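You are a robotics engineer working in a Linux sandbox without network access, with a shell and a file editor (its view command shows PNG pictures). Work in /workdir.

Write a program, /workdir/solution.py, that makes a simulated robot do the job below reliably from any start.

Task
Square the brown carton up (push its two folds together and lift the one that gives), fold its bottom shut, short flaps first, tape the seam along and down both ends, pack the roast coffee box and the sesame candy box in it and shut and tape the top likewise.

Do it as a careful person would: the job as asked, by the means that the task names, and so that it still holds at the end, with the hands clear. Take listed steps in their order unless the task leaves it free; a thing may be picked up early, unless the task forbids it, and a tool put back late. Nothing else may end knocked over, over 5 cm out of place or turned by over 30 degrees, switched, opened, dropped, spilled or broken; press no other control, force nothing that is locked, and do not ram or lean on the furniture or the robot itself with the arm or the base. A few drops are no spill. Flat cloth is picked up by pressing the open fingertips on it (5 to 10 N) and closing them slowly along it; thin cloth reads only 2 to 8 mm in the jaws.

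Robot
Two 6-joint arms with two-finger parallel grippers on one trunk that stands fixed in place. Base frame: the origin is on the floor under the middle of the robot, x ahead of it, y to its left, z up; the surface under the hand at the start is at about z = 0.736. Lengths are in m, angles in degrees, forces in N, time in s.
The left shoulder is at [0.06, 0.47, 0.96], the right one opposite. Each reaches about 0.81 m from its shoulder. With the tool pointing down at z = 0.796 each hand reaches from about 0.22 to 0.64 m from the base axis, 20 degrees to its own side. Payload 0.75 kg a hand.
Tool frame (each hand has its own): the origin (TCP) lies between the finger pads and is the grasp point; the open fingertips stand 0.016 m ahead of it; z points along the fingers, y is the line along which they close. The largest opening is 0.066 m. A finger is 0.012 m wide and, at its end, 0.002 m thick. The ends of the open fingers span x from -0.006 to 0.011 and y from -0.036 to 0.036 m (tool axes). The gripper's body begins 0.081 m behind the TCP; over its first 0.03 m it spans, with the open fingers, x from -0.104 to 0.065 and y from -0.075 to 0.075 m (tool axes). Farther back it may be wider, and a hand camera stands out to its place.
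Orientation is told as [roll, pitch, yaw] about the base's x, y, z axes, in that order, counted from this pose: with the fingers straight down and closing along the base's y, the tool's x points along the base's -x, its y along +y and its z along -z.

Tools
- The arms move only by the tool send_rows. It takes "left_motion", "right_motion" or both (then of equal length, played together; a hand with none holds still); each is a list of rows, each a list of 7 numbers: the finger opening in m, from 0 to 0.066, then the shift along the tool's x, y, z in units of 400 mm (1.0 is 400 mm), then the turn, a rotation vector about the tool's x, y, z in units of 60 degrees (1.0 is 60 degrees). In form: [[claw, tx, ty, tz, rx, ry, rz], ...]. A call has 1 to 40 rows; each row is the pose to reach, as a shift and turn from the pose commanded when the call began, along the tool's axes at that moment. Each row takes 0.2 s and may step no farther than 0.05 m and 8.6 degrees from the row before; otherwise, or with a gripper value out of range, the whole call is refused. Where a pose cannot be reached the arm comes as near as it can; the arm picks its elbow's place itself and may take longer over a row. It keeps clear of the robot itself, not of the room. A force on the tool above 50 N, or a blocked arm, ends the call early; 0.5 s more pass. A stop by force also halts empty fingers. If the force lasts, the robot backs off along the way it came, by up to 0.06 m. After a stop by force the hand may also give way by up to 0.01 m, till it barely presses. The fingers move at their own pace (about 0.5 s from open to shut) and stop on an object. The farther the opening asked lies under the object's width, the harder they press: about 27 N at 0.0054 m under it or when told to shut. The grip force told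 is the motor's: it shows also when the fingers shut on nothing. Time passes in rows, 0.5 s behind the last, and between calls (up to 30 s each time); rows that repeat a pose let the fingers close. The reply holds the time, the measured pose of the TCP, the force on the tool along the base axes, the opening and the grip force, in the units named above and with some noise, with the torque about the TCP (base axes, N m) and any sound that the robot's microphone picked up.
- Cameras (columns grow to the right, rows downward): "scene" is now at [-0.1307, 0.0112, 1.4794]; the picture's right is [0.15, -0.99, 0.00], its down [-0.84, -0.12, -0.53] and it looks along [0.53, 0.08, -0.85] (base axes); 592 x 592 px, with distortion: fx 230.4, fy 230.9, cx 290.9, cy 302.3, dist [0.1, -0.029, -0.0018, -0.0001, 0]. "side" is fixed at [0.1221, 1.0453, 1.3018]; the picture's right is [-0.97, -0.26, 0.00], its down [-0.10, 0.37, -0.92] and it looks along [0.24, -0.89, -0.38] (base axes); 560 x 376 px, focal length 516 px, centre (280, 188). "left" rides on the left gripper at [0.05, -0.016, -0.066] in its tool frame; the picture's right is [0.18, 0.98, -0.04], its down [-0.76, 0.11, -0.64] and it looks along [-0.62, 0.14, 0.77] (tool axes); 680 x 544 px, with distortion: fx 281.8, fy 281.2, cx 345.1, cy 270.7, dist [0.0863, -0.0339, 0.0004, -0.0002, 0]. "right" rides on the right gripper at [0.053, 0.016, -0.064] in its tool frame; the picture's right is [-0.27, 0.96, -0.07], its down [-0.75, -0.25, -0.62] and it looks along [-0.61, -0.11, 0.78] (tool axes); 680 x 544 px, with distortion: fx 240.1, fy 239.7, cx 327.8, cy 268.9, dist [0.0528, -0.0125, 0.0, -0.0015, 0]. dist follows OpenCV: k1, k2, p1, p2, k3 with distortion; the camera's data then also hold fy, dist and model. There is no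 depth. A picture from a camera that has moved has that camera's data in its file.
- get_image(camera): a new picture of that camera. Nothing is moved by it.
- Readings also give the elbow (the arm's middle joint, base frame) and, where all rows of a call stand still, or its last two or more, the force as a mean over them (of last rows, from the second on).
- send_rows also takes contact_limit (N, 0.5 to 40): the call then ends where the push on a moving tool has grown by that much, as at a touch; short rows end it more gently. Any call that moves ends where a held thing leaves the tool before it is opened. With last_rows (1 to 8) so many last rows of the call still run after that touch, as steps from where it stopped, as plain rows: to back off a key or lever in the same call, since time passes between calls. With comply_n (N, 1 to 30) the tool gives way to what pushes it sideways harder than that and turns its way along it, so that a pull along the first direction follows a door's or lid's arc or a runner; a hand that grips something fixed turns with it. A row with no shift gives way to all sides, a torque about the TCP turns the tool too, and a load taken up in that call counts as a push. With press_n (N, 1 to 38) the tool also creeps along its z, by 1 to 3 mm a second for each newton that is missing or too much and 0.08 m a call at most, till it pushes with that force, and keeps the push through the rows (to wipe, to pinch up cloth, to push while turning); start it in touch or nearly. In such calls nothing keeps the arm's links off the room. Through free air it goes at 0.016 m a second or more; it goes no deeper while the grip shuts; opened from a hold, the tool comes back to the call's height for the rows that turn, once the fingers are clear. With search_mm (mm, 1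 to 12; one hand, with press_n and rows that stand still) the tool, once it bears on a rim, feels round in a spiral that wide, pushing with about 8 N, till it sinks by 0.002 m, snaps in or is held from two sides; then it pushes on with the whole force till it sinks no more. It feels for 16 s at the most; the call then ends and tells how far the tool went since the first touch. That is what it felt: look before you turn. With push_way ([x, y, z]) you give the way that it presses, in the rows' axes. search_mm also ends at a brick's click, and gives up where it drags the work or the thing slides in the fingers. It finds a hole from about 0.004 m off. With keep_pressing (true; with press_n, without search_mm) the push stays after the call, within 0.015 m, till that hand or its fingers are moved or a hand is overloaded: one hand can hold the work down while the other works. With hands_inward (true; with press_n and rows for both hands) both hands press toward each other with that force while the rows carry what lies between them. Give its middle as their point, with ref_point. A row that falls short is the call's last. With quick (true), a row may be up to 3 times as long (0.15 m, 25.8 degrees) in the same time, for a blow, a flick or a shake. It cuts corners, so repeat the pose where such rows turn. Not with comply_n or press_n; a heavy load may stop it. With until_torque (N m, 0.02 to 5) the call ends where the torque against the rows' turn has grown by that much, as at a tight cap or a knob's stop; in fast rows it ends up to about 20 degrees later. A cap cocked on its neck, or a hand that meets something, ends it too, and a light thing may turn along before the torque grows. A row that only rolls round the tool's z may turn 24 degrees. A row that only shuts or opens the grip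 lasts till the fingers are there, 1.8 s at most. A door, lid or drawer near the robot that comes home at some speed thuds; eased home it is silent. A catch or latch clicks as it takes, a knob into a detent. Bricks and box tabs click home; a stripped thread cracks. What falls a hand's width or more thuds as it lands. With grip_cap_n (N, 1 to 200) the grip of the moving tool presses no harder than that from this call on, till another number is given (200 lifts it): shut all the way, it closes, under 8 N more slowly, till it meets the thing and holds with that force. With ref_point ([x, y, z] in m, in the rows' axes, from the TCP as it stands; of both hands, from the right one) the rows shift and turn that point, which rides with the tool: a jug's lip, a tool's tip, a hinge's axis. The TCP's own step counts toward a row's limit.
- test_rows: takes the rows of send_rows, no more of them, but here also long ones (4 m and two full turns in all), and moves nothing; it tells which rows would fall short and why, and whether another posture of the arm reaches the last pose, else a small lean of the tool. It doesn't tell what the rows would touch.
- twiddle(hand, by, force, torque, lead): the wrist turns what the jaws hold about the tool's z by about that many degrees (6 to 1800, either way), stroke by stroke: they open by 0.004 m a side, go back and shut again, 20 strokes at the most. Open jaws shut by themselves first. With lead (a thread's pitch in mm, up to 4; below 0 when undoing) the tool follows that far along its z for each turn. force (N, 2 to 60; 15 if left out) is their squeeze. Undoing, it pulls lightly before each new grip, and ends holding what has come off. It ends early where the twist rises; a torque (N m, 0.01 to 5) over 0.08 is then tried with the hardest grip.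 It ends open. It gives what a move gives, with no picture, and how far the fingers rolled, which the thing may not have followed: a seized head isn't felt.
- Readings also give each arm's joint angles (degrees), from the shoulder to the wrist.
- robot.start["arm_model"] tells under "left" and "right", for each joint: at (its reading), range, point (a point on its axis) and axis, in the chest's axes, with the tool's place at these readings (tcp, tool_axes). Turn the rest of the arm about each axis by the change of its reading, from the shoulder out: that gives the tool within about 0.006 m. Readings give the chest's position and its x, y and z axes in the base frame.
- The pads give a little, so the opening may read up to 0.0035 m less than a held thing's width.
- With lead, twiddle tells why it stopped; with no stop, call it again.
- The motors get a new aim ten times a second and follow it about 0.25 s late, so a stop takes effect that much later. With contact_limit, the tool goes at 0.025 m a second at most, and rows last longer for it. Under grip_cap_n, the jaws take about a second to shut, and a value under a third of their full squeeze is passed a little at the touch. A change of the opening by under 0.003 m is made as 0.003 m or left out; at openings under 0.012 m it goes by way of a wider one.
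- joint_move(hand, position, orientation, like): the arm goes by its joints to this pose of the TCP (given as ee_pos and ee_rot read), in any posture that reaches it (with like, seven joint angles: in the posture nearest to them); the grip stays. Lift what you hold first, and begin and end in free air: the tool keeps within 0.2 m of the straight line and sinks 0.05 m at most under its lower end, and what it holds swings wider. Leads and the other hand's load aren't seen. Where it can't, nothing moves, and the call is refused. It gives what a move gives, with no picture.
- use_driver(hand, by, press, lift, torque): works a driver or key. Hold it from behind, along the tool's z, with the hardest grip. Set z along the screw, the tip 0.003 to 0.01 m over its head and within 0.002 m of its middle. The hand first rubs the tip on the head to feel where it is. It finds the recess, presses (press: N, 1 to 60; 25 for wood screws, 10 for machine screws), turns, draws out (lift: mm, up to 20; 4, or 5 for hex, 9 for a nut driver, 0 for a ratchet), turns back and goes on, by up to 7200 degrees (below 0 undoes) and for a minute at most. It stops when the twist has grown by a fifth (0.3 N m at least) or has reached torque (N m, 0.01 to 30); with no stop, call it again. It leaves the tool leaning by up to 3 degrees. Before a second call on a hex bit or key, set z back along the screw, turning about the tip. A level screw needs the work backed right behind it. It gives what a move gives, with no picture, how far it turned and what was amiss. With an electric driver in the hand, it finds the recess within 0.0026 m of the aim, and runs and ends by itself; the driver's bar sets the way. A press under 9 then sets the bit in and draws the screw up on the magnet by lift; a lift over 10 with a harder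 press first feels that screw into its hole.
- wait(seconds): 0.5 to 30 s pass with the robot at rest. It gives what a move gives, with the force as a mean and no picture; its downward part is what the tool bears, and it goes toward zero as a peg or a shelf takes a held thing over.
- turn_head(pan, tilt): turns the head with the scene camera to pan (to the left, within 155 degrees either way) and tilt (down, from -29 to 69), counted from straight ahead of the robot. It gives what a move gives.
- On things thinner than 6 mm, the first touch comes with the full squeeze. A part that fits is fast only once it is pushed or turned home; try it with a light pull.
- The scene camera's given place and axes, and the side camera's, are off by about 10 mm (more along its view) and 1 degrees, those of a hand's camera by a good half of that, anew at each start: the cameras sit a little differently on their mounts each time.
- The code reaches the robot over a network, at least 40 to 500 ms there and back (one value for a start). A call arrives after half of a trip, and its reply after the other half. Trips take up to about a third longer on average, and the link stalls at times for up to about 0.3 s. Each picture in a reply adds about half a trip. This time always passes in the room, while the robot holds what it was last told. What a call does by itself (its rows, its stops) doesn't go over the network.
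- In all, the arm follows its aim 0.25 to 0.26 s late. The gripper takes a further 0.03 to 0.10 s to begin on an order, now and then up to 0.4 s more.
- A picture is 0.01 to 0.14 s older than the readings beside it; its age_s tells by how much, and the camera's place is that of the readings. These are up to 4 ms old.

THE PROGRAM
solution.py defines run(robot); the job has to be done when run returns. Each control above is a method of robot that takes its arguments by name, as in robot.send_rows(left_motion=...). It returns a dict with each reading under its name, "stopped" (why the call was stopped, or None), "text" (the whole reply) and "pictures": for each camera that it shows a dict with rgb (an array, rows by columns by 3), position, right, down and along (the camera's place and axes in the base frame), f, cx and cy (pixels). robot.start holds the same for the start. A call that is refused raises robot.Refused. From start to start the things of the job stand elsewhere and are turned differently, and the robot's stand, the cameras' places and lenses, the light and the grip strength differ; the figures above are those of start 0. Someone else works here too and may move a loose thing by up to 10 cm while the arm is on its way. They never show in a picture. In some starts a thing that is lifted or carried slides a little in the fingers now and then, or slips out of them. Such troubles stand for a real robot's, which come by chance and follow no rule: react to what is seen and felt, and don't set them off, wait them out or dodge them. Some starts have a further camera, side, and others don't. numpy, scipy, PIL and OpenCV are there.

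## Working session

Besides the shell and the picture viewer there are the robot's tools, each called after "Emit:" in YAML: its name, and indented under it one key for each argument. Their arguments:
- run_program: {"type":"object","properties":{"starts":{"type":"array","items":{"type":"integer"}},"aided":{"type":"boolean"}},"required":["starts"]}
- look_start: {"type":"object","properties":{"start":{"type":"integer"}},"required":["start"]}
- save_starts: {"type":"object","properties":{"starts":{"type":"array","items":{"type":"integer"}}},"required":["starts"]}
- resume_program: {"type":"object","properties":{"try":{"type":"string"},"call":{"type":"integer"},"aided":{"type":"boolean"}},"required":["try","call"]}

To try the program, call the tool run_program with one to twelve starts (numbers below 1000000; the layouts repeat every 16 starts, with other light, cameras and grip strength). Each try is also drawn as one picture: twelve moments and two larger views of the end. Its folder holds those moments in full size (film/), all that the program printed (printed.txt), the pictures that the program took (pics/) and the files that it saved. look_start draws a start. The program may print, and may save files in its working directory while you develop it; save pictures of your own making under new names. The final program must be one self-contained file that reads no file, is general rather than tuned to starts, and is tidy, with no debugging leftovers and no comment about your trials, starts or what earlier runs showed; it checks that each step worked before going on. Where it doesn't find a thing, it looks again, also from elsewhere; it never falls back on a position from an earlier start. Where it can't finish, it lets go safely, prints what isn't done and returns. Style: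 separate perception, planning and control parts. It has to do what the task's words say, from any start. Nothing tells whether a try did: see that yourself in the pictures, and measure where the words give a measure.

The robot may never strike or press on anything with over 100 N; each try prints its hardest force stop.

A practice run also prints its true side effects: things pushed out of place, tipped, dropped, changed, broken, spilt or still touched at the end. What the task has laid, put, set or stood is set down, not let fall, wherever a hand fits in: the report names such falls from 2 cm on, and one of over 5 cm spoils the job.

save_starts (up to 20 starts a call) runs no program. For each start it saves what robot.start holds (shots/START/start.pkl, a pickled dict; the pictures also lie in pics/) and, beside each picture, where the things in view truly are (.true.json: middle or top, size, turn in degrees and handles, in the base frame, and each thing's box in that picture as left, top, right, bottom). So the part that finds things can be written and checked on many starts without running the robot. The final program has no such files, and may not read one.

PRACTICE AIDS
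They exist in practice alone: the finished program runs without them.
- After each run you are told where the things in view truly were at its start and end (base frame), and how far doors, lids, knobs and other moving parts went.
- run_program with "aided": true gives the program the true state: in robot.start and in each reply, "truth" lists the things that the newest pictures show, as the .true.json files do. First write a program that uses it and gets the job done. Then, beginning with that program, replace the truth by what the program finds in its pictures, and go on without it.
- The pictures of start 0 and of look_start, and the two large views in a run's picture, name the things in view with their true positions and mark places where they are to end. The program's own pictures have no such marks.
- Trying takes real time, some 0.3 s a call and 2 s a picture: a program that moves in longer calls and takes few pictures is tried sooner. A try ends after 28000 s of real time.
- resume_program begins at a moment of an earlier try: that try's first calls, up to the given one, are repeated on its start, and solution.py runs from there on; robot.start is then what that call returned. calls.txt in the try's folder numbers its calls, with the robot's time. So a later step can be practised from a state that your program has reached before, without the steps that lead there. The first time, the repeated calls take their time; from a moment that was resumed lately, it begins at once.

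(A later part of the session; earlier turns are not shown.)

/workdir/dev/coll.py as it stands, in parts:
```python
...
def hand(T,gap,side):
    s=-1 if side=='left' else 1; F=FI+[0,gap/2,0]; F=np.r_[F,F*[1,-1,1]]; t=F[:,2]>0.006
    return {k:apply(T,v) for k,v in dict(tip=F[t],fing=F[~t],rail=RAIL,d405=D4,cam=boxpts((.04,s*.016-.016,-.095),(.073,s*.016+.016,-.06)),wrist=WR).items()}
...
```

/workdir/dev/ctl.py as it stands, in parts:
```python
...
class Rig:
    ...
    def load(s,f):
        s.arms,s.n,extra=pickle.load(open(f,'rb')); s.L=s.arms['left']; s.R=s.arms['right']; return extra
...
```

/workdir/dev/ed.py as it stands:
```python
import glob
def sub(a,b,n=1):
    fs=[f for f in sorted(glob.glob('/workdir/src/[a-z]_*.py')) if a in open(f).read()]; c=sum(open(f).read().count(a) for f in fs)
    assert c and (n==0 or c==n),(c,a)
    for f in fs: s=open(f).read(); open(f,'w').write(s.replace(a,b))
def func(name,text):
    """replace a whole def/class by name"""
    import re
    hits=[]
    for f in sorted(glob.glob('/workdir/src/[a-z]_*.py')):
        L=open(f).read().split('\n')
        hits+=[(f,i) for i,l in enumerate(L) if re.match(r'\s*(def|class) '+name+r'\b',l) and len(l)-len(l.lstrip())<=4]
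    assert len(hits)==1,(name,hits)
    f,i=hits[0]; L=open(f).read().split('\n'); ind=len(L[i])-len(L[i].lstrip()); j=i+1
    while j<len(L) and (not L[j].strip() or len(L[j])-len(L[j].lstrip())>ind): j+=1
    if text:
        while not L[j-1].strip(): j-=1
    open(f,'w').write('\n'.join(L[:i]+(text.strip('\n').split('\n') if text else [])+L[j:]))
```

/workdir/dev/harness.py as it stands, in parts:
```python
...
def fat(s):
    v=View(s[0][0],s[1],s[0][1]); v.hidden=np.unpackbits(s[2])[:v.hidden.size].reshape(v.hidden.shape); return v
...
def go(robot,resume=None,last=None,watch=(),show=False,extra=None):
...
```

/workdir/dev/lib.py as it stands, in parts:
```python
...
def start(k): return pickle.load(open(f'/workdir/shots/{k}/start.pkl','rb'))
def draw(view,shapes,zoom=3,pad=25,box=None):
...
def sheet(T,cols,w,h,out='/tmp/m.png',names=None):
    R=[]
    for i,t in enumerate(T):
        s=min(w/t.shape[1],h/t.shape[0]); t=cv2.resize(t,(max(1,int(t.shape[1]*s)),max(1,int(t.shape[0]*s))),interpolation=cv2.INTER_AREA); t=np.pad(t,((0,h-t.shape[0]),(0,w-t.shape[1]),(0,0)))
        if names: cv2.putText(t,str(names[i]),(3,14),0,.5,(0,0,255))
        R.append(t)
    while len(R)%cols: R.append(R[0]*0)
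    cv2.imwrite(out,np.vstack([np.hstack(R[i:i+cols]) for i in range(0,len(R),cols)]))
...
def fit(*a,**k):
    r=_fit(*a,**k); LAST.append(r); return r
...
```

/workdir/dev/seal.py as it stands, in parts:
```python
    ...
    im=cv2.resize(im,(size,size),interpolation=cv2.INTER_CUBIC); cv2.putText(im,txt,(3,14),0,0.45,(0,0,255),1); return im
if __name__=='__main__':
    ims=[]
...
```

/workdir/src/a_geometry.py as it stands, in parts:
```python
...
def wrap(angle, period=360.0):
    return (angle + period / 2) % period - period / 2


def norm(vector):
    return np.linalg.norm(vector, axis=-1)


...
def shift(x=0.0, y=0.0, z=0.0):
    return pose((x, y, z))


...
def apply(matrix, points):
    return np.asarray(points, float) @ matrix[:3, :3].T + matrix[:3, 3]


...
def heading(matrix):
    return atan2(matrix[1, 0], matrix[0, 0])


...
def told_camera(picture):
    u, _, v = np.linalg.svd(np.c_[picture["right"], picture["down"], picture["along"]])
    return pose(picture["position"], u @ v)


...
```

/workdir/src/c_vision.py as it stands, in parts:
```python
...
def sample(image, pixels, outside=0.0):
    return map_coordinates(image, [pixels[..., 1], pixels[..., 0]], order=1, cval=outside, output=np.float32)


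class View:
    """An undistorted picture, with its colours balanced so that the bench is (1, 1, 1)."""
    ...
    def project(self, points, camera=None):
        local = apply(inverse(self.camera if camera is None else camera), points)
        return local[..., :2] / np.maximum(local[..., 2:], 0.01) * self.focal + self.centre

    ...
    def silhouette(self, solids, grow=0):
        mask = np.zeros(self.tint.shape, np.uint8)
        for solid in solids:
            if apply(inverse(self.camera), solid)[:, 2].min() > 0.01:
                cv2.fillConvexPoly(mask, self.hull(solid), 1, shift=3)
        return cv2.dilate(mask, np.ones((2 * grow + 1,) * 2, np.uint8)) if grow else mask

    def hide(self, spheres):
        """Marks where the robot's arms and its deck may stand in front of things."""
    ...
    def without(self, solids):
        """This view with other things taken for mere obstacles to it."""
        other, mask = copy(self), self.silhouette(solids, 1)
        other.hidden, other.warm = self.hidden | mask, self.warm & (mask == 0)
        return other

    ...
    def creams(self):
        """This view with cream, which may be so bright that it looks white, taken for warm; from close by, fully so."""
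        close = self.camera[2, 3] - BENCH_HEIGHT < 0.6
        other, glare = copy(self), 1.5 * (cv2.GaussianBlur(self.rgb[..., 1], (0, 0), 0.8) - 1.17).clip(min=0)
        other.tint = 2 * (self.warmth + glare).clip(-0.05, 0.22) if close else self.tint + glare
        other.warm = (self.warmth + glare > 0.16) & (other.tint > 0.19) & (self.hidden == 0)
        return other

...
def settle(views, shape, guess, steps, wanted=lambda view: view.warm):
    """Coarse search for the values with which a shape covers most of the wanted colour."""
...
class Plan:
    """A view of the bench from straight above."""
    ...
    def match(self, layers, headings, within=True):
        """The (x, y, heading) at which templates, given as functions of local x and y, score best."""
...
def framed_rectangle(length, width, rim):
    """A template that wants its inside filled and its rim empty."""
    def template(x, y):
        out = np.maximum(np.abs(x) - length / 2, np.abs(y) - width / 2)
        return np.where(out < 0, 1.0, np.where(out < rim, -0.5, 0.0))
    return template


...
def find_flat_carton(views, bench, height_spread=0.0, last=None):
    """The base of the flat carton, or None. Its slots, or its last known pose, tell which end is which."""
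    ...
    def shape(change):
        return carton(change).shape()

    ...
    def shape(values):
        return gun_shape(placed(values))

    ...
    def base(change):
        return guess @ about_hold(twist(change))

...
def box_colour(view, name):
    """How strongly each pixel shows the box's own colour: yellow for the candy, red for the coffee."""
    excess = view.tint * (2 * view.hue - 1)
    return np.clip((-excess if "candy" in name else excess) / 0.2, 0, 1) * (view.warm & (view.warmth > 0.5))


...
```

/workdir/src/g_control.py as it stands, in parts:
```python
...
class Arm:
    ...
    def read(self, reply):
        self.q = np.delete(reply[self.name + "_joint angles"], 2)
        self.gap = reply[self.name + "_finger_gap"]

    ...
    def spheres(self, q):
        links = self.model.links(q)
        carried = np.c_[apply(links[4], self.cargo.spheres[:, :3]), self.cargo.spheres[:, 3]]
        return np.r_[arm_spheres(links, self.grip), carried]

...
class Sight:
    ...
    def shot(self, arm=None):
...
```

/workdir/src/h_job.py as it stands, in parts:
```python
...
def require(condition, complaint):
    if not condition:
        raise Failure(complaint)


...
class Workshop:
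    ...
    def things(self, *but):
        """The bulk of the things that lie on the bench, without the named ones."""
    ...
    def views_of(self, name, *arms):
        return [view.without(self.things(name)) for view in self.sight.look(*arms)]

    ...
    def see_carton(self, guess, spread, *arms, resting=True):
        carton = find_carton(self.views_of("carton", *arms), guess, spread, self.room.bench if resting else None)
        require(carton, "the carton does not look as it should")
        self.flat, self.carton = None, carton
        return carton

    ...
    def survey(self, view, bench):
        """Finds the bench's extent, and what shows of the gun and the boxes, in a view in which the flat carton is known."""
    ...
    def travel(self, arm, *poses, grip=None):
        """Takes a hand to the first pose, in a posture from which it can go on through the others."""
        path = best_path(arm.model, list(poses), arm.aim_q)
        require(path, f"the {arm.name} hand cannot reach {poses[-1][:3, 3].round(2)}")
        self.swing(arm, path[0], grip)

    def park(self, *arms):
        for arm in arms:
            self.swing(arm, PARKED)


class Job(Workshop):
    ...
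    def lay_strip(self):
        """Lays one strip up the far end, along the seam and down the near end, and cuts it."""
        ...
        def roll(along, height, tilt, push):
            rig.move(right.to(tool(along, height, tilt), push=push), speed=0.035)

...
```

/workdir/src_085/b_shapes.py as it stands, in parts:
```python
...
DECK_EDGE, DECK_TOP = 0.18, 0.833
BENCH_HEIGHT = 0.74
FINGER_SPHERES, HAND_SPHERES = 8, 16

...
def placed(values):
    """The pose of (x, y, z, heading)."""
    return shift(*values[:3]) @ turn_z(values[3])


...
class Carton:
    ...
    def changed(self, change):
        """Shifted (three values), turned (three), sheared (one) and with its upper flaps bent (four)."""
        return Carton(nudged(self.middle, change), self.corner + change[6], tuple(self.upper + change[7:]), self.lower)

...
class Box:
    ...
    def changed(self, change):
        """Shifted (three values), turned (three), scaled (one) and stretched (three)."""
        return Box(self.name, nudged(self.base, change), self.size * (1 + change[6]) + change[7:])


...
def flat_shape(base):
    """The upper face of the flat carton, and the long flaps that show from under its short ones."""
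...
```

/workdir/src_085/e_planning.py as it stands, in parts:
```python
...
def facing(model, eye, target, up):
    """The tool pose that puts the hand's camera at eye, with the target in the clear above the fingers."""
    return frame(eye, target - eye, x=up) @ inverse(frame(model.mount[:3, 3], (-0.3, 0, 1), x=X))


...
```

```bash
cd /workdir/dev && python3 - <<'EOF'
from harness import *
D=pickle.load(open('/workdir/runs/088_start48/v098_box.pkl','rb')); v=fat(D['views'][0])
im=np.clip(v.rgb*170,0,255).astype(np.uint8); col=(box_colour(v,'sesame candy box')*255).astype(np.uint8)
a=im[150:370,100:480]; b=np.dstack([col,col,v.hidden*120])[150:370,100:480]
cv2.imwrite('/tmp/m.png',cv2.resize(np.vstack([a,b]),None,fx=2.2,fy=2.2,interpolation=cv2.INTER_CUBIC)[...,::-1])
EOF
cat rebox.py; grep -n "def match" -A22 ../src/c_vision.py; grep -n "def without" -A8 ../src/c_vision.py
```

```text
from harness import *
import glob
n=0;E={1:[],2:[]}
for f in sorted(sum((glob.glob('/workdir/runs/%s*/v*_box.pkl'%a) for a in sys.argv[1:]),[])):
    d=pickle.load(open(f,'rb')); G['A']=d['A']; G['truth']=d['truth']; LAST.clear()
    V=[fat(s).without(d['things']) for s in d['views']]
    b=find_box(V,d['bench'],d['args'][0]); t=d['truth'].get(d['args'][0]); n+=1
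    if G['A'] is None: continue
    if b and t:
        e=np.r_[(b.base[:3,3]+b.size[2]/2*Z-mine(t['centre']))@b.base[:3,:3]*1e3,wrap(heading(b.base)-t['yaw']-heading(G['A']),180),(b.size-t['size'])*1e3]; E[len(V)].append(e)
    if not b or t and abs(e).max()>(9 if len(V)==1 else 4.5): print(f[14:-8],len(V),compare(None,'see_box',b,0)[1] if b else None,[round(x.support,2) for x in LAST])
for k in E: print(k,len(E[k]),np.mean(E[k],0).round(1),np.std(E[k],0).round(1))
233:    def match(self, layers, headings, within=True):
234-        """The (x, y, heading) at which templates, given as functions of local x and y, score best."""
235-        dx, dy = np.mgrid[-50:51, -50:51] * self.CELL
236-        images = [(self.of(image), template) for image, template in layers]
237-        best = (-np.inf, None)
238-        for angle in headings:
239-            x, y = dx * cos(angle) + dy * sin(angle), dy * cos(angle) - dx * sin(angle)
240-            score = sum(cv2.filter2D(image, -1, template(x, y).astype(np.float32), borderType=cv2.BORDER_CONSTANT)
241-                        for image, template in images)
242-            score = np.where((self.GRID[0] < 0.74) & within, score, -np.inf)
243-            cell = np.unravel_index(np.argmax(score), score.shape)
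244-            if score[cell] > best[0]:
245-                best = (score[cell], (self.GRID[0][cell], self.GRID[1][cell], angle))
246-        return best[1]
247-
248-
249-def framed_rectangle(length, width, rim):
250-    """A template that wants its inside filled and its rim empty."""
251-    def template(x, y):
252-        out = np.maximum(np.abs(x) - length / 2, np.abs(y) - width / 2)
253-        return np.where(out < 0, 1.0, np.where(out < rim, -0.5, 0.0))
254-    return template
255-
68:    def without(self, solids):
69-        """This view with other things taken for mere obstacles to it."""
70-        other, mask = copy(self), self.silhouette(solids, 1)
71-        other.hidden, other.warm = self.hidden | mask, self.warm & (mask == 0)
72-        return other
73-
74-    def reds(self):
75-        """This view with nothing but red taken for warm."""
76-        other, redness = copy(self), self.rgb[..., 0] - 1.7 * self.rgb[..., 1]
```

View /tmp/m.png

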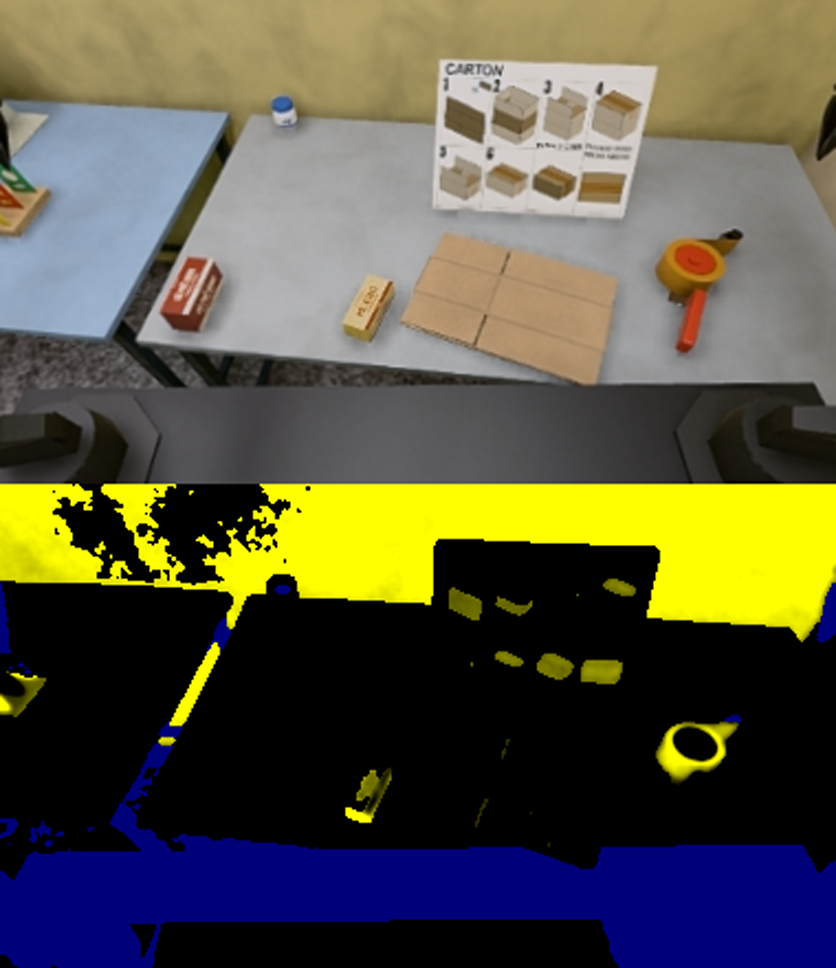

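```bash
cd /workdir/dev && sed -n 74,92p ../src/c_vision.py; sed -n 402,420p ../src/c_vision.py; grep -n "def good" -A4 ../src/c_vision.py; cat allstarts.py; ls ../shots | wc -l; ls ../shots | sort -n | tr '\n' ' '; ls ../runs/*/v*_box.pkl | wc -l; du -sh ../runs; df -h /workdir | tail -1
```

```text
    def reds(self):
        """This view with nothing but red taken for warm."""
        other, redness = copy(self), self.rgb[..., 0] - 1.7 * self.rgb[..., 1]
        other.tint, other.warm = 1.5 * redness.clip(min=-0.04), redness > 0.1
        other.hidden = self.hidden & (self.rgb[..., 0] < 0.01)
        return other

    def creams(self):
        """This view with cream, which may be so bright that it looks white, taken for warm; from close by, fully so."""
        close = self.camera[2, 3] - BENCH_HEIGHT < 0.6
        other, glare = copy(self), 1.5 * (cv2.GaussianBlur(self.rgb[..., 1], (0, 0), 0.8) - 1.17).clip(min=0)
        other.tint = 2 * (self.warmth + glare).clip(-0.05, 0.22) if close else self.tint + glare
        other.warm = (self.warmth + glare > 0.16) & (other.tint > 0.19) & (self.hidden == 0)
        return other

    def votes(self, wanted):
        """+1 where a thing may be, -1 where it cannot, 0 where the view is blocked."""
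        return np.where(wanted, 1.0, self.hidden - 1.0).astype(np.float32)

def survey_bench(view, bench, things):
    """Two plans: how far each place is inside the bench's edge, and how far from things foreign to the job."""
    plan = Plan(view, bench)
    shade = np.log(cv2.GaussianBlur(view.rgb, (0, 0), 1.2) + 0.02)
    contrast = cv2.morphologyEx(shade, cv2.MORPH_GRADIENT, np.ones((3, 3), np.uint8)).max(axis=2)
    plain = (np.ptp(shade, axis=2) < 0.14) & (shade[..., 1] > -0.55) & (contrast < 0.06) & (view.hidden == 0)
    bare = plan.of(plain) > 0.5
    known = cv2.dilate(plan.of(view.silhouette(things)), disc(0.025)) > 0.5
    areas = cv2.connectedComponents(cv2.morphologyEx((bare | known).astype(np.uint8), cv2.MORPH_OPEN, disc(0.03)))[1]
    free = areas == np.argmax(np.bincount(areas[known & (areas > 0)], minlength=1))
    top = np.zeros(free.shape, np.uint8)
    cv2.fillConvexPoly(top, cv2.convexHull(cv2.findNonZero((free & ~known).astype(np.uint8))), 1)
    foreign = cv2.erode(top, disc(0.015)) & ~free & (plan.of(view.hidden) < 0.5)
    foreign = cv2.morphologyEx(foreign, cv2.MORPH_OPEN, disc(0.02)) > 0
    return distance_from(top == 0), distance_from(foreign)
165:    def good(self):
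166-        return self.support > 0.5 and self.points >= 12
167-
168-
169-def soften(misfit, scale):
from lib import *
import glob
class Bot: pass
for k in range(32):
    Bot.start=s=start(k); J=Job(Bot); R=J.rig
    tt={x['name']:x for f in sorted(glob.glob(f'/workdir/shots/{k}/pics/*.true.json')) for x in json.load(open(f))['things']}
    p=s['pictures']['scene']; v=View(p,told_camera(p)); v.hide(np.vstack([a.spheres(a.q) for a in R.arms])); J.flat=find_flat_carton([v],BENCH_HEIGHT,.015)
    if J.flat is None: print(k,'noflat'); continue
    xs=np.arange(0.13,0.24,0.001); e=[]
    for y in(-.3,-.1,.1,.3):
        g=sample(v.rgb[...,0],v.project(np.c_[xs,0*xs+y,0*xs+DECK_TOP])); e.append(xs[np.argmax(g>g[:15].mean()+.25)])
    J.survey(v,J.flat[2,3])
    print(k,round((J.flat[2,3]-tt['roast coffee box']['foot_top_z'][0])*1e3),len(J.boxes),f'{np.median(e)*1e3:.0f} {Plan.at(J.room.inside,(0.385,-0.04))[0]*1e3:.0f}',end=' ; ' if k%4<3 else '\n')
32
0 1 2 3 4 5 6 7 8 9 10 11 12 13 14 15 16 17 18 19 20 21 22 23 24 25 26 27 28 29 30 31 338
6.7G	../runs
/dev/vda        252G  8.8G   73G  11% /
```

Emit:
save_starts:
  starts: [100,101,102,103,104,105,106,107,108,109,110,111,112,113,114,115,116,117,118,119]

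```text
shots/100: start.pkl, pics/000_scene.true.json, pics/000_right.true.json, pics/000_left.true.json, pics/000_side.true.json
shots/101: start.pkl, pics/000_scene.true.json, pics/000_right.true.json, pics/000_left.true.json, pics/000_side.true.json
shots/102: start.pkl, pics/000_scene.true.json, pics/000_right.true.json, pics/000_left.true.json, pics/000_side.true.json
shots/103: start.pkl, pics/000_scene.true.json, pics/000_right.true.json, pics/000_left.true.json, pics/000_side.true.json
shots/104: start.pkl, pics/000_scene.true.json, pics/000_right.true.json, pics/000_left.true.json, pics/000_side.true.json
shots/105: start.pkl, pics/000_scene.true.json, pics/000_right.true.json, pics/000_left.true.json, pics/000_side.true.json
shots/106: start.pkl, pics/000_scene.true.json, pics/000_right.true.json, pics/000_left.true.json, pics/000_side.true.json
shots/107: start.pkl, pics/000_scene.true.json, pics/000_right.true.json, pics/000_left.true.json, pics/000_side.true.json
shots/108: start.pkl, pics/000_scene.true.json, pics/000_right.true.json, pics/000_left.true.json, pics/000_side.true.json
shots/109: start.pkl, pics/000_scene.true.json, pics/000_right.true.json, pics/000_left.true.json, pics/000_side.true.json
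shots/110: start.pkl, pics/000_scene.true.json, pics/000_right.true.json, pics/000_left.true.json, pics/000_side.true.json
shots/111: start.pkl, pics/000_scene.true.json, pics/000_right.true.json, pics/000_left.true.json, pics/000_side.true.json
shots/112: start.pkl, pics/000_scene.true.json, pics/000_right.true.json, pics/000_left.true.json, pics/000_side.true.json
shots/113: start.pkl, pics/000_scene.true.json, pics/000_right.true.json, pics/000_left.true.json, pics/000_side.true.json
shots/114: start.pkl, pics/000_scene.true.json, pics/000_right.true.json, pics/000_left.true.json, pics/000_side.true.json
shots/115: start.pkl, pics/000_scene.true.json, pics/000_right.true.json, pics/000_left.true.json, pics/000_side.true.json
shots/116: start.pkl, pics/000_scene.true.json, pics/000_right.true.json, pics/000_left.true.json, pics/000_side.true.json
shots/117: start.pkl, pics/000_scene.true.json, pics/000_right.true.json, pics/000_left.true.json, pics/000_side.true.json
shots/118: start.pkl, pics/000_scene.true.json, pics/000_right.true.json, pics/000_left.true.json, pics/000_side.true.json
shots/119: start.pkl, pics/000_scene.true.json, pics/000_right.true.json, pics/000_left.true.json, pics/000_side.true.json
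```

Emit:
save_starts:
  starts: [120,121,122,123,124,125,126,127,128,129,130,131,132,133,134,135,136,137,138,139]

```text
shots/120: start.pkl, pics/000_scene.true.json, pics/000_right.true.json, pics/000_left.true.json, pics/000_side.true.json
shots/121: start.pkl, pics/000_scene.true.json, pics/000_right.true.json, pics/000_left.true.json, pics/000_side.true.json
shots/122: start.pkl, pics/000_scene.true.json, pics/000_right.true.json, pics/000_left.true.json, pics/000_side.true.json
shots/123: start.pkl, pics/000_scene.true.json, pics/000_right.true.json, pics/000_left.true.json, pics/000_side.true.json
shots/124: start.pkl, pics/000_scene.true.json, pics/000_right.true.json, pics/000_left.true.json, pics/000_side.true.json
shots/125: start.pkl, pics/000_scene.true.json, pics/000_right.true.json, pics/000_left.true.json, pics/000_side.true.json
shots/126: start.pkl, pics/000_scene.true.json, pics/000_right.true.json, pics/000_left.true.json, pics/000_side.true.json
shots/127: start.pkl, pics/000_scene.true.json, pics/000_right.true.json, pics/000_left.true.json, pics/000_side.true.json
shots/128: start.pkl, pics/000_scene.true.json, pics/000_right.true.json, pics/000_left.true.json, pics/000_side.true.json
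shots/129: start.pkl, pics/000_scene.true.json, pics/000_right.true.json, pics/000_left.true.json, pics/000_side.true.json
shots/130: start.pkl, pics/000_scene.true.json, pics/000_right.true.json, pics/000_left.true.json, pics/000_side.true.json
shots/131: start.pkl, pics/000_scene.true.json, pics/000_right.true.json, pics/000_left.true.json, pics/000_side.true.json
shots/132: start.pkl, pics/000_scene.true.json, pics/000_right.true.json, pics/000_left.true.json, pics/000_side.true.json
shots/133: start.pkl, pics/000_scene.true.json, pics/000_right.true.json, pics/000_left.true.json, pics/000_side.true.json
shots/134: start.pkl, pics/000_scene.true.json, pics/000_right.true.json, pics/000_left.true.json, pics/000_side.true.json
shots/135: start.pkl, pics/000_scene.true.json, pics/000_right.true.json, pics/000_left.true.json, pics/000_side.true.json
shots/136: start.pkl, pics/000_scene.true.json, pics/000_right.true.json, pics/000_left.true.json, pics/000_side.true.json
shots/137: start.pkl, pics/000_scene.true.json, pics/000_right.true.json, pics/000_left.true.json, pics/000_side.true.json
shots/138: start.pkl, pics/000_scene.true.json, pics/000_right.true.json, pics/000_left.true.json, pics/000_side.true.json
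shots/139: start.pkl, pics/000_scene.true.json, pics/000_right.true.json, pics/000_left.true.json, pics/000_side.true.json
```

```bash
cd /workdir/dev; cat > boxcand.py <<'EOF'
from harness import *
import glob
def cases():
    for f in sorted(glob.glob('/workdir/runs/0[789]*/v*_box.pkl')+glob.glob('/workdir/runs/1*/v*_box.pkl')):
        d=pickle.load(open(f,'rb'))
        if len(d['views'])>1 or 'room' not in d or d['A'] is None or d['args'][0] not in d['truth']: continue
        yield f[14:-8],[fat(s).without(d['things']) for s in d['views']],d['room'],d['args'][0],apply(d['A'],d['truth'][d['args'][0]]['centre'])
    class Bot: pass
    for k in sorted(map(int,os.listdir('/workdir/shots'))):
        Bot.start=s=start(k); J=Job(Bot); R=J.rig
        tt={x['name']:x for f in sorted(glob.glob(f'/workdir/shots/{k}/pics/*.true.json')) for x in json.load(open(f))['things']}
        p=s['pictures']['scene']; v=View(p,told_camera(p)); v.hide(np.vstack([a.spheres(a.q) for a in R.arms])); J.flat=find_flat_carton([v],BENCH_HEIGHT,.015)
        if J.flat is None: print(k,'noflat'); continue
        J.survey(v,J.flat[2,3])
        if J.gun is None: print(k,'nogun',end='; ')
        for n in BOX_SIZES:
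            if n in tt: yield f'shot{k}',[v.without(J.things(n))],J.room,n,np.array(tt[n]['centre'])
if __name__=='__main__':
    out=[]
    for i,(tag,views,room,name,true) in enumerate(cases()):
        bench, size, colour = room.bench, np.array(BOX_SIZES[name]), box_colour(views[0], name)
        other=box_colour(views[0],[n for n in BOX_SIZES if n!=name][0])
        views = [view.creams() for view in views]
        template = framed_rectangle(size[0] + 0.02, size[1] + 0.03, 0.04)
        within = (room.inside > 0) | (Plan.GRID[0] < 0.35); plan=Plan(views[0], bench + size[2] / 2)
        for rank in range(3):
            x, y, angle = plan.match([(colour+0.25*views[0].warm-0.5*other*('candy' in name) - 0.15, template)], range(0, 180, 15), within)
            within=within&(np.hypot(Plan.GRID[0]-x,Plan.GRID[1]-y)>0.09); best=None
            for order, odds in (([0, 1, 2], 1.0), ([0, 2, 1], 0.8)):
                guess = Box(name, placed((x, y, bench, angle)), size[order]); shape=lambda c:guess.changed(c).shape()
                st = settle(views, shape, np.zeros(10), (0.01, 0.01, 0, 0, 0, 15, 0, 0, 0, 0))
                r = fit(views, shape, st, (0.02, 0.02, 0, 0, 0, 10, 0.025, 0.001, 0.0005, 0.0005), 4, settled=True)
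                cov = views[0].silhouette(shape(r.values))>views[0].hidden; n=max(cov.sum(),1); b=guess.changed(r.values)
                c=(r.support*odds*r.good,tag,name[:5],rank,norm(b.base[:2,3]-true[:2])<0.035,(colour*cov).sum()/n,(other*cov).sum()/n,(views[0].warm*cov).sum()/n,*b.base[:2,3],r.points)
                best=c if best is None or c[0]>best[0] else best
            out.append(best)
    pickle.dump(out,open('/tmp/cand.pkl','wb'))
EOF
time python3 boxcand.py; python3 - <<'EOF'
import pickle,numpy as np
O=pickle.load(open('/tmp/cand.pkl','rb')); f=lambda c:' '.join(f'{x:.2f}' if isinstance(x,(float,np.floating)) else str(x) for x in c)
for nm in('sesam','roast'):
    T=[c for c in O if c[2]==nm and c[4] and c[0]>0]; F=[c for c in O if c[2]==nm and not c[4] and c[0]>0]
    print(nm,'cases',sum(c[2]==nm and c[3]==0 for c in O),'true by rank',np.bincount([c[3] for c in T]),'false',len(F))
    print(' true pct 0,3,10,50,100',*[np.percentile([c[i] for c in T],(0,3,10,50,100)).round(2) for i in(0,5,6,7)])
    print(' missed',sorted({c[1] for c in O if c[2]==nm}-{c[1] for c in T}))
    seen=set()
    for c in sorted(F,reverse=True):
        k=(c[1][:11],round(c[8],1),round(c[9],1))
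        if k not in seen and len(seen)<14: seen.add(k); print('  ',f(c))
EOF
```

```text
sesam cases 111 true by rank [108  13  10] false 57
 true pct 0,3,10,50,100 [0.59 0.71 0.96 1.   1.  ] [0.24 0.28 0.47 0.78 0.95] [0.   0.   0.   0.   0.05] [0.92 0.95 0.97 0.99 1.  ]
 missed []
   1.00 shot117 sesam 1 False 0.00 0.04 0.97 0.75 -0.20 22
   0.81 081_start6/v099 sesam 1 False 0.61 0.00 0.83 0.27 -0.55 17
   0.75 shot108 sesam 2 False 0.46 0.00 0.87 0.21 -0.61 12
   0.71 088_start48/v107 sesam 0 False 0.30 0.00 0.85 0.70 -0.41 24
   0.70 shot28 sesam 2 False 0.09 0.00 0.90 0.77 -0.43 14
   0.68 shot24 sesam 1 False 0.37 0.00 0.83 0.63 0.50 13
   0.68 088_start52/v458 sesam 1 False 0.36 0.00 0.87 0.73 -0.49 32
   0.67 shot100 sesam 2 False 0.05 0.01 0.97 0.74 -0.51 14
   0.67 shot10 sesam 1 False 0.12 0.00 0.90 0.64 -0.18 14
   0.67 088_start41/v089 sesam 1 False 0.04 0.00 0.84 0.76 -0.23 32
   0.65 083_start41/v088 sesam 1 False 0.04 0.00 0.83 0.76 -0.23 31
   0.63 shot4 sesam 1 False 0.38 0.00 0.87 0.73 -0.41 12
   0.63 083_start41/v421 sesam 1 False 0.10 0.00 0.92 0.73 -0.25 17
   0.62 shot16 sesam 1 False 0.28 0.00 0.53 0.66 0.50 14
roast cases 120 true by rank [119  87  97] false 13
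 true pct 0,3,10,50,100 [0.55 0.71 0.76 0.98 1.  ] [0.39 0.47 0.53 0.63 0.8 ] [0. 0. 0. 0. 0.] [0.8  0.82 0.87 0.95 1.  ]
 missed ['shot130']
   1.00 shot130 roast 0 False 0.77 0.00 1.00 0.64 0.16 53
   1.00 088_start48/v069 roast 2 False 0.00 0.25 0.92 0.37 0.08 43
   0.84 shot13 roast 1 False 0.00 0.73 0.87 0.44 0.17 37
   0.80 shot132 roast 1 False 0.11 0.00 0.97 0.75 -0.51 12
   0.80 shot100 roast 1 False 0.01 0.04 0.95 0.75 -0.51 16
   0.74 shot22 roast 1 False 0.00 0.64 0.90 0.53 0.16 25
   0.68 shot122 roast 2 False 0.05 0.02 0.95 0.61 -0.12 15
   0.67 088_start32/v387 roast 1 False 0.75 0.00 0.97 0.55 0.39 16
   0.64 shot117 roast 1 False 0.03 0.00 0.90 0.74 -0.20 16
   0.54 shot29 roast 1 False 0.00 0.15 0.97 0.69 -0.32 27
   0.52 083_start45/v069 roast 2 False 0.04 0.00 0.91 0.72 -0.33 22
   0.49 083_start38/v387 roast 1 False 0.61 0.00 0.88 0.53 0.37 21
   0.42 shot109 roast 1 False 0.06 0.01 0.93 0.70 -0.32 13
real	3m1.170s
user	2m56.955s
sys	0m1.697s
```

```bash
cd /workdir/dev && python3 - <<'EOF'
from ed import *
func('find_box','''
def fit_box(views, colour, guess):
    """How well the views bear a box out that lies near the guess and shows its colour, and that box."""
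    def shape(change):
        return guess.changed(change).shape()

    start = settle(views, shape, np.zeros(10), (0.01, 0.01, 0, 0, 0, 15, 0, 0, 0, 0))
    result = fit(views, shape, start, (0.02, 0.02, 0, 0, 0, 10, 0.025, 0.001, 0.0005, 0.0005), 4, settled=True)
    covered = views[0].silhouette(shape(result.values)) > views[0].hidden
    plausible = result.support > 0.72 and result.points >= 18 and colour[covered].sum() > 0.12 * covered.sum()
    return result.support * plausible, guess.changed(result.values)


def find_box(views, room, name):
    """A box lying on the bench on one of its long faces, or None."""
    size, colour = np.array(BOX_SIZES[name]), box_colour(views[0], name)
    views = [view.creams() for view in views]
    plan = Plan(views[0], room.bench + size[2] / 2)
    layer = colour + 0.25 * views[0].warm - 0.15, framed_rectangle(size[0] + 0.02, size[1] + 0.03, 0.04)
    untried = (room.inside > 0) | (Plan.GRID[0] < 0.35)
    best, found = 0, None
    for _ in range(3):
        x, y, angle = plan.match([layer], range(0, 180, 15), untried)
        untried &= np.hypot(Plan.GRID[0] - x, Plan.GRID[1] - y) > 0.09
        for order, odds in (([0, 1, 2], 1.0), ([0, 2, 1], 0.8)):
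            support, box = fit_box(views, colour, Box(name, placed((x, y, room.bench, angle)), size[order]))
            if support * odds > best:
                best, found = support * odds, box
        if best > 0.88:
            break
    return found
''')
EOF
sed -i "s/find_box(V,d\['bench'\],/find_box(V,d['room'],/; s/    V=\[fat/    if 'room' not in d: continue\n    V=[fat/" rebox.py; python3 rebox.py 07 08 | cut -c1-200; python3 - <<'EOF'
from lib import *
import glob
class Bot: pass
bad=[]
for k in [*range(32),*range(100,140)]:
    Bot.start=s=start(k); J=Job(Bot); R=J.rig
    tt={x['name']:x for f in sorted(glob.glob(f'/workdir/shots/{k}/pics/*.true.json')) for x in json.load(open(f))['things']}
    p=s['pictures']['scene']; v=View(p,told_camera(p)); v.hide(np.vstack([a.spheres(a.q) for a in R.arms])); J.flat=find_flat_carton([v],BENCH_HEIGHT,.015)
    dz=(J.flat[2,3]-tt['roast coffee box']['foot_top_z'][0])*1e3; t=tt.get('brown carton inside'); dy=wrap(heading(J.flat)-t['yaw']) if t else 0
    if abs(dz)>22 or abs(dy)>4: print(k,'dz',round(dz),'dyaw',round(dy),J.flat[:3,3]); bad.append(draw(v,[flat_shape(J.flat)],3,60))
if bad: sheet(bad,min(3,len(bad)),400,360)
EOF
```

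```text
081_start4/v090 1 None [0.66, 0.7, 0.7, 0.7, 0.7, 0.7]
081_start4/v095 2 roast  [0.579 0.069 0.738] 52 err [5 2 0] -0.3 size [3 0 1] [0.77, 0.64, 0.77, 0.64, 0.32, 0.31]
081_start6/v072 2 sesame [ 0.27  -0.536  0.728] 95 err [-228 -715    0] 4.9 size [4 1 1] [0.36, 0.5, 0.9, 0.81]
081_start6/v116 2 sesame [0.505 0.179 0.728] 90 err [8 0 0] 0.0 size [3 1 1] [0.36, 0.57, 0.86, 0.9, 0.96, 0.82]
081_start6/v133 2 sesame [0.505 0.179 0.728] 90 err [8 0 0] 0.0 size [4 1 1] [0.47, 0.58, 0.86, 0.85, 0.93, 0.81]
082_start12/v450 1 roast  [0.624 0.328 0.739] -13 err [ 9 -4 -2] -0.3 size [-5 -3 -4] [0.9, 0.86]
082_start12/v479 1 sesame [0.36  0.345 0.739] 157 err [11  0 -1] -1.4 size [-2 -2 -2] [1.0, 1.0]
082_start12/v483 2 sesame [0.359 0.343 0.739] 157 err [11 -3  0] -0.7 size [2 2 1] [0.73, 0.68, 0.55, 0.59, 0.73, 0.79]
083_start36/v093 2 roast  [0.58  0.071 0.74 ] 52 err [7 3 0] 0.0 size [5 1 2] [0.86, 0.63, 0.1, 0.17, 0.18, 0.15]
083_start37/v414 2 roast  [0.53  0.526 0.743] 7 err [ 5 -1  1] 0.1 size [2 2 2] [0.86, 0.76, 0.86, 0.76, 0.86, 0.76]
083_start37/v443 2 sesame [0.363 0.421 0.743] 171 err [ 5 -1  1] 0.5 size [2 3 2] [0.88, 0.69]
083_start38/v387 1 roast  [0.558 0.397 0.726] -8 err [ -2 -13   0] -0.6 size [ 0 -1 -1] [0.95, 1.0]
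083_start41/v459 2 None [0.56, 0.58, 0.26, 0.32, 0.6, 0.64]
083_start41/v469 2 None [0.54, 0.59, 0.45, 0.31, 0.63, 0.64]
083_start41/v490 2 None [0.41, 0.43, 0.63, 0.64, 0.41, 0.43]
083_start41/v500 2 None [0.65, 0.69, 0.47, 0.44, 0.23, 0.17]
083_start43/v069 1 roast  [0.446 0.067 0.728] 145 err [ 5 -9 -4] 1.6 size [-12  -7  -7] [0.92, 0.98]
083_start43/v085 1 roast  [ 0.434 -0.01   0.728] 149 err [-5 -2 -4] -1.2 size [-13  -7  -8] [0.91, 0.69]
088_start32/v387 1 None [1.0, 0.65, 0.67, 0.65, 0.21, 0.28]
088_start36/v094 2 roast  [0.58  0.071 0.74 ] 52 err [6 3 0] 0.2 size [5 1 1] [0.87, 0.66, 0.24, 0.25, 0.2, 0.16]
088_start57/v073 2 roast  [0.583 0.059 0.736] 121 err [ 4 -3  0] -0.5 size [1 1 1] [0.91, 0.75]
088_start57/v382 2 roast  [0.348 0.375 0.736] 162 err [6 0 0] -0.3 size [1 2 1] [0.98, 0.83]
088_start57/v411 1 sesame [0.488 0.483 0.736] 2 err [11  2 -2] -0.4 size [-1 -1 -1] [1.0, 0.89]
088_start57/v415 2 sesame [0.484 0.481 0.736] 2 err [ 7 -1  0] -0.4 size [3 3 1] [0.95, 0.64]
1 85 [-0.8 -1.2 -1.3  0.2 -2.7 -1.9 -1.9] [3.7 2.9 0.8 1.1 2.4 1.5 1.5]
2 90 [-8.   2.8  0.1  0.   1.4  1.4  1.1] [72.8 30.   0.5  0.7  1.2  0.7  0.5]
9 dz -28 dyaw 1 [ 0.38  -0.102  0.71 ]
10 dz 34 dyaw 0 [0.33  0.011 0.779]
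14 dz -22 dyaw -1 [ 0.334 -0.135  0.714]
23 dz 24 dyaw -1 [ 0.398 -0.168  0.766]
24 dz -31 dyaw -1 [ 0.356 -0.161  0.7  ]
28 dz 30 dyaw 0 [ 0.546 -0.193  0.775]
31 dz 25 dyaw 0 [ 0.374 -0.035  0.77 ]
123 dz 33 dyaw 1 [ 0.489 -0.176  0.765]
129 dz 25 dyaw 1 [0.353 0.012 0.768]
134 dz 27 dyaw 1 [ 0.49  -0.157  0.758]
137 dz 27 dyaw 2 [ 0.376 -0.085  0.765]
```

```bash
cd /workdir/dev && python3 - <<'EOF'
from ed import *
sub('''    plausible = result.support > 0.72 and result.points >= 18 and colour[covered].sum() > 0.12 * covered.sum()
''','''    needed = 0.6 if guess.base[0, 3] < WORK_DEPTH else 0.85
    plausible = result.support > needed and result.points >= 18 and colour[covered].sum() > 0.12 * covered.sum()
''')
sub('''BENCH_HEIGHT = 0.74
''','''BENCH_HEIGHT, WORK_DEPTH = 0.74, 0.66
''')
EOF
cat > strips.py <<'EOF'
import glob,re,sys
for pat in sys.argv[1:]:
  for d in sorted(glob.glob('/workdir/runs/'+pat)):
    try: L=open(d+'/log.txt').read().split('\n')
    except OSError: continue
    rows=[];h=''
    for l in L:
        if 'heard' in l: h=l
        m=re.search(r'\[roll.*lay_strip.* g([\d.]+) nose\[ *(-?\d+) +(-?\d+) +(-?\d+)',l)
        if m:
            rows.append((float(m[1]),*map(int,m.groups()[1:]),'R'*h.count('rip')+'S'*h.count('snap'))); h=''
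            if 'S' in rows[-1][4]:
                i=min(range(len(rows)),key=lambda i:rows[i][1])
                print(d[14:],'far',' '.join(f'{r[1]},{r[3]}{r[4]}' for r in rows[1:3]),'| near',' '.join(f'{r[1]},{r[3]}{r[4]}' for r in rows[i:]),'g',max(r[0] for r in rows[i:]),'rips',sum(r[4].count('R') for r in rows)); rows=[]
EOF
python3 strips.py '083*' '088*'
```

```text
083_start35 far 119,-45R 119,-17R | near -134,-7 -129,-25R -128,-33 -128,-36R -129,-35S g 21.9 rips 14
083_start35 far 123,-44R 121,-14R | near -135,-11 -128,-24R -127,-34 -127,-35R -129,-34S g 21.9 rips 14
083_start37 far 124,-46R 123,-12R | near -133,-14 -124,-24R -119,-33 -118,-35 -120,-35S g 22.0 rips 13
083_start37 far 123,-46R 121,-13R | near -130,-3 -124,-23R -123,-33 -122,-36R -123,-36S g 22.1 rips 15
083_start38 far 123,-44R 123,-12R | near -129,-10 -124,-25R -123,-34 -123,-35 -124,-36S g 21.8 rips 12
083_start38 far 122,-45R 122,-15R | near -131,-13 -126,-22R -126,-33 -126,-35R -127,-36S g 22.0 rips 15
083_start41 far 111,-44R 110,-15 | near -136,-11 -120,-24 -115,-33R -114,-33S g 22.9 rips 13
083_start42 far 121,-44R 119,-17R | near -134,-12 -127,-24R -125,-33R -124,-36 -125,-36S g 22.4 rips 15
083_start42 far 122,-44R 119,-15R | near -133,-11 -125,-23R -124,-33R -123,-35 -124,-35S g 22.1 rips 14
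083_start43 far 123,-45R 123,-11R | near -131,-12 -125,-24R -124,-32 -124,-35 -125,-35S g 21.8 rips 14
083_start43 far 122,-45R 122,-15R | near -133,-13 -126,-25R -126,-33 -126,-35R -127,-35S g 22.2 rips 14
083_start45 far 123,-43R 121,-17R | near -130,-12 -123,-23R -122,-32 -121,-37R -122,-36S g 21.8 rips 15
083_start45 far 120,-41R 118,-16R | near -132,-13 -122,-25R -122,-33R -121,-34 -123,-35S g 21.8 rips 14
083_start45 far 120,-41R 119,-14R | near -129,-7 -122,-24R -121,-33R -121,-35 -122,-35S g 21.8 rips 15
083_start45 far 121,-43R 119,-14R | near -130,-10 -122,-22R -122,-33R -122,-34 -122,-34S g 21.8 rips 14
083_start46 far 118,-42R 118,-16R | near -136,-9 -130,-26R -128,-33 -127,-36R -128,-36S g 22.0 rips 15
088_start32 far 119,-41R 116,-16R | near -133,-13 -121,-24R -119,-33R -118,-35S g 22.4 rips 14
088_start32 far 117,-44R 115,-15R | near -131,-12 -122,-24R -121,-33R -120,-34 -121,-34S g 22.0 rips 14
088_start36 far 122,-45R 119,-17R | near -134,-11 -125,-25R -123,-33R -122,-36 -124,-35S g 22.3 rips 16
088_start36 far 122,-45R 119,-14R | near -132,-12 -125,-23R -124,-33R -122,-35 -124,-35S g 22.0 rips 14
088_start41 far 112,-43R 111,-14R | near -133,-13 -118,-24 -115,-32 -114,-35 -116,-35S g 22.9 rips 13
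088_start41 far 109,-42R 108,-17 | near -134,-12 -120,-22 -113,-30R -112,-34 -114,-35S g 23.5 rips 12
088_start41 far 111,-41R 111,-15 | near -134,-11 -120,-25R -115,-33R -114,-35S g 22.9 rips 13
088_start44 far 114,-44R 113,-15R | near -136,-14 -120,-24R -118,-34R -116,-35S g 22.6 rips 15
088_start44 far 113,-44R 113,-15R | near -137,-12 -121,-25R -120,-33 -118,-34S g 22.6 rips 15
088_start44 far 113,-44R 112,-18 | near -136,-13 -121,-26R -120,-34R -118,-35S g 22.6 rips 14
088_start46 far 118,-45R 118,-14R | near -136,-12 -130,-24R -128,-34 -127,-36R -129,-36RS g 22.0 rips 15
088_start46 far 119,-44R 117,-14R | near -133,-11 -128,-24R -126,-33 -126,-36R -128,-36S g 22.0 rips 14
088_start52 far 118,-43R 116,-15R | near -136,-11 -124,-24R -118,-33 -117,-34 -119,-35S g 22.0 rips 12
088_start52 far 118,-43R 115,-14R | near -136,-7 -126,-23R -120,-33R -119,-35S g 22.1 rips 14
088_start57 far 120,-43R 118,-10R | near -135,-12 -127,-24R -122,-32 -121,-36R -122,-35S g 22.0 rips 15
088_start57 far 122,-44R 120,-14R | near -132,-11 -125,-23R -123,-32R -122,-35 -124,-35S g 22.0 rips 15
```

```bash
cd /workdir/dev && python3 - <<'EOF'
from ed import *
func('taped_share','''
def taped_share(view, rim, points):
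    """The share of these points on the carton's middle plane, as far as they show, that are warmer than the card beside them."""
    rows = [view.project(apply(rim @ shift(y=across), points)) for across in (-0.006, 0.006, -0.052, 0.052)]
    warmth, shown = (np.array([sample(image, row) for row in rows]) for image in (view.warmth, view.warm.astype(np.uint8)))
    middle, card = warmth[:2][shown[:2] > 0.9], warmth[2:][shown[2:] > 0.9]
    return np.mean(middle > np.median(card) + 0.22) if len(middle) and len(card) else 0.0

''')
func('check_seal','''
    def check_seal(self):
        """Looks at the seam and the near end from the head, and at the far end from the right hand."""
        right, rim = self.right, self.see_carton(self.carton, SHUT_SPREAD).rim
        seam = [(along, 0, CARD / 2) for along in np.linspace(-0.1, 0.1, 21)]
        near, far = ([(along, 0, -depth) for depth in np.linspace(0.008, 0.03, 6)] for along in (-END, END))
        view = self.views_of("carton")[0]
        require(taped_share(view, rim, seam) > 0.9, "the seam is not taped all along")
        require(taped_share(view, rim, near) > 0.8, "the tape does not run down the near end")
        self.travel(right, facing(right.model, apply(rim, (0.24, -0.12, 0.1)), apply(rim, far[-1]), -Z), grip=OPEN)
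        rim = self.see_carton(self.carton, SHUT_SPREAD, right).rim
        require(taped_share(self.sight.shot(right)[2], rim, far) > 0.8, "the tape does not run down the far end")
        self.park(right)
''')
EOF
grep -n "^def box_colour" -B4 ../src/c_vision.py; grep ^done ../runs/088_start41/log.txt | tr '\n' ' '
cat > /workdir/solution.py <<'EOF'
import sys; sys.path.insert(0,'/workdir/dev')
from harness import *
def extra(J):
    J.check_seal(); print('ok')
def run(robot): go(robot,resume='088_start41/tape2',last='tape2',extra=extra,show=True)
EOF
```

```text
350-    middle, card = warmth[:2][shown[:2] > 0.9], warmth[2:][shown[2:] > 0.9]
351-    return np.mean(middle > np.median(card) + 0.22) if len(middle) and len(card) else 0.0
352-
353-
354:def box_colour(view, name):
done cal: call 60 t=106 done places: call 67 t=115 done room1: call 87 t=147 done room: call 107 t=182 done open: call 148 t=253 done stand: call 165 t=288 done square: call 182 t=330 done fold: call 275 t=487 done tape: call 417 t=738 done turn: call 438 t=784 done splay: call 456 t=830 done coffee: call 489 t=880 done candy: call 522 t=931 done fold2: call 615 t=1075 done tape2: call 678 t=1184 done park: call 681 t=1194 
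```

Emit:
resume_program:
  try: "088_start41"
  call: 678
  aided: true

```text
start 41: the program ran to its end; ended at 1203 s after 10 calls; force stops 0; side effects: none; picture: runs/091_start41/film.png
truly, at the start (base frame, m): brown carton middle [0.375, -0.104, 0.739], turned -29.0 degrees; roast coffee box middle [0.578, 0.057, 0.766], turned 120.0 degrees; brown carton inside top [0.353, -0.143, 0.816], turned -29.0 degrees; sesame candy box middle [0.268, 0.178, 0.757], turned -150.0 degrees; brown carton left bottom flap middle [0.303, -0.161, 0.746], turned to 0.0 degrees (shut 90.0, open 0.0); brown carton front bottom flap middle [0.332, -0.182, 0.739], turned to 0.0 degrees (shut 90.0, open 0.0); brown carton back bottom flap middle [0.463, -0.254, 0.749], turned to 0.0 degrees (shut 90.0, open 0.0); brown carton left wall middle [0.344, -0.087, 0.746], turned to 2.0 degrees (shut 90.0, open 0.0); brown carton back wall middle [0.506, -0.176, 0.749], turned to 178.0 degrees (shut 90.0, open 0.0); brown carton left top flap middle [0.385, -0.012, 0.746], turned to 0.0 degrees (shut 90.0, open 0.0); brown carton front top flap middle [0.418, -0.026, 0.739], turned to 0.0 degrees (shut 90.0, open 0.0); brown carton back top flap middle [0.549, -0.098, 0.749], turned to 0.0 degrees (shut 90.0, open 0.0); brown carton right top flap middle [0.578, -0.118, 0.742], turned to -0.0 degrees (shut 90.0, open 0.0); red tape gun middle [0.465, -0.517, 0.767], turned 56.0 degrees
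truly, at the end (base frame, m): brown carton middle [0.345, -0.134, 0.79], turned 153.0 degrees; roast coffee box middle [0.32, -0.034, 0.773], turned 66.0 degrees; brown carton inside top [0.38, -0.066, 0.745], turned 153.0 degrees; sesame candy box middle [0.392, -0.065, 0.762], turned -116.0 degrees; brown carton back top flap middle [0.395, -0.03, 0.841], turned to 90.3 degrees (shut 90.0, open 0.0); brown carton right top flap middle [0.313, -0.031, 0.837], turned to 90.0 degrees (shut 90.0, open 0.0); brown carton back wall middle [0.412, 0.004, 0.79], turned to 91.2 degrees (shut 90.0, open 0.0); brown carton right wall middle [0.279, -0.014, 0.79], turned to 88.8 degrees (shut 90.0, open 0.0); brown carton front top flap middle [0.363, -0.1, 0.841], turned to 90.3 degrees (shut 90.0, open 0.0); brown carton left top flap middle [0.444, -0.099, 0.837], turned to 90.0 degrees (shut 90.0, open 0.0); brown carton back bottom flap middle [0.395, -0.03, 0.739], turned to 90.0 degrees (shut 90.0, open 0.0); brown carton left wall middle [0.479, -0.115, 0.79], turned to 88.8 degrees (shut 90.0, open 0.0); brown carton front bottom flap middle [0.363, -0.1, 0.739], turned to 90.0 degrees (shut 90.0, open 0.0); brown carton left bottom flap middle [0.444, -0.099, 0.743], turned to 89.7 degrees (shut 90.0, open 0.0); red tape gun middle [0.469, -0.522, 0.767], turned 52.0 degrees; carton leaflet middle [0.756, -0.085, 0.87], turned -85.0 degrees
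truly, parts that move: brown carton left bottom flap turns from 90 (shut) to 0 (open) degrees: 0 at the start, -5 to 105 on the way, 89.7 at the end; brown carton front bottom flap turns from 90 (shut) to 0 (open) degrees: 0 at the start, -83.6 to 90.3 on the way, 90 at the end; brown carton back bottom flap turns from 90 (shut) to 0 (open) degrees: 0 at the start, -23.4 to 90.7 on the way, 90 at the end; brown carton left wall turns from 90 (shut) to 0 (open) degrees: 2 at the start, 2 to 135 on the way, 88.8 at the end; brown carton back wall turns from 90 (shut) to 0 (open) degrees: 178 at the start, 45 to 178 on the way, 91.2 at the end; brown carton left top flap turns from 90 (shut) to 0 (open) degrees: 0 at the start, -0.6 to 104.1 on the way, 90 at the end; brown carton front top flap turns from 90 (shut) to 0 (open) degrees: 0 at the start, -83.4 to 90.3 on the way, 90.3 at the end; brown carton back top flap turns from 90 (shut) to 0 (open) degrees: 0 at the start, -25.5 to 90.8 on the way, 90.3 at the end
resumed dq [np.float64(0.0), np.float64(0.0)]
reached  678 1184.1
680 see_carton [check_seal:698] [ 0.386 -0.064  0.788] h-26.3 tilt0 c91 [90 90 90 90] err [ 2 -2  0][ 3 -2  0][ 2 -2 -1][ 2 -3 -1] | bbf=90 btf=90 bw=91 fbf=90 ftf=90 lbf=90 ltf=90 lw=89 rtf=90 rw=89 sup [0.92] 0.2s
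686 see_carton [check_seal:705] [ 0.386 -0.064  0.788] h-26.9 tilt0 c93 [90 90 90 90] err [ 3 -2  0][1 0 0][ 1 -3 -1][ 2  0 -1] | bbf=90 btf=90 bw=91 fbf=90 ftf=90 lbf=90 ltf=90 lw=89 rtf=90 rw=89 sup [0.81] 0.4s
ok
```

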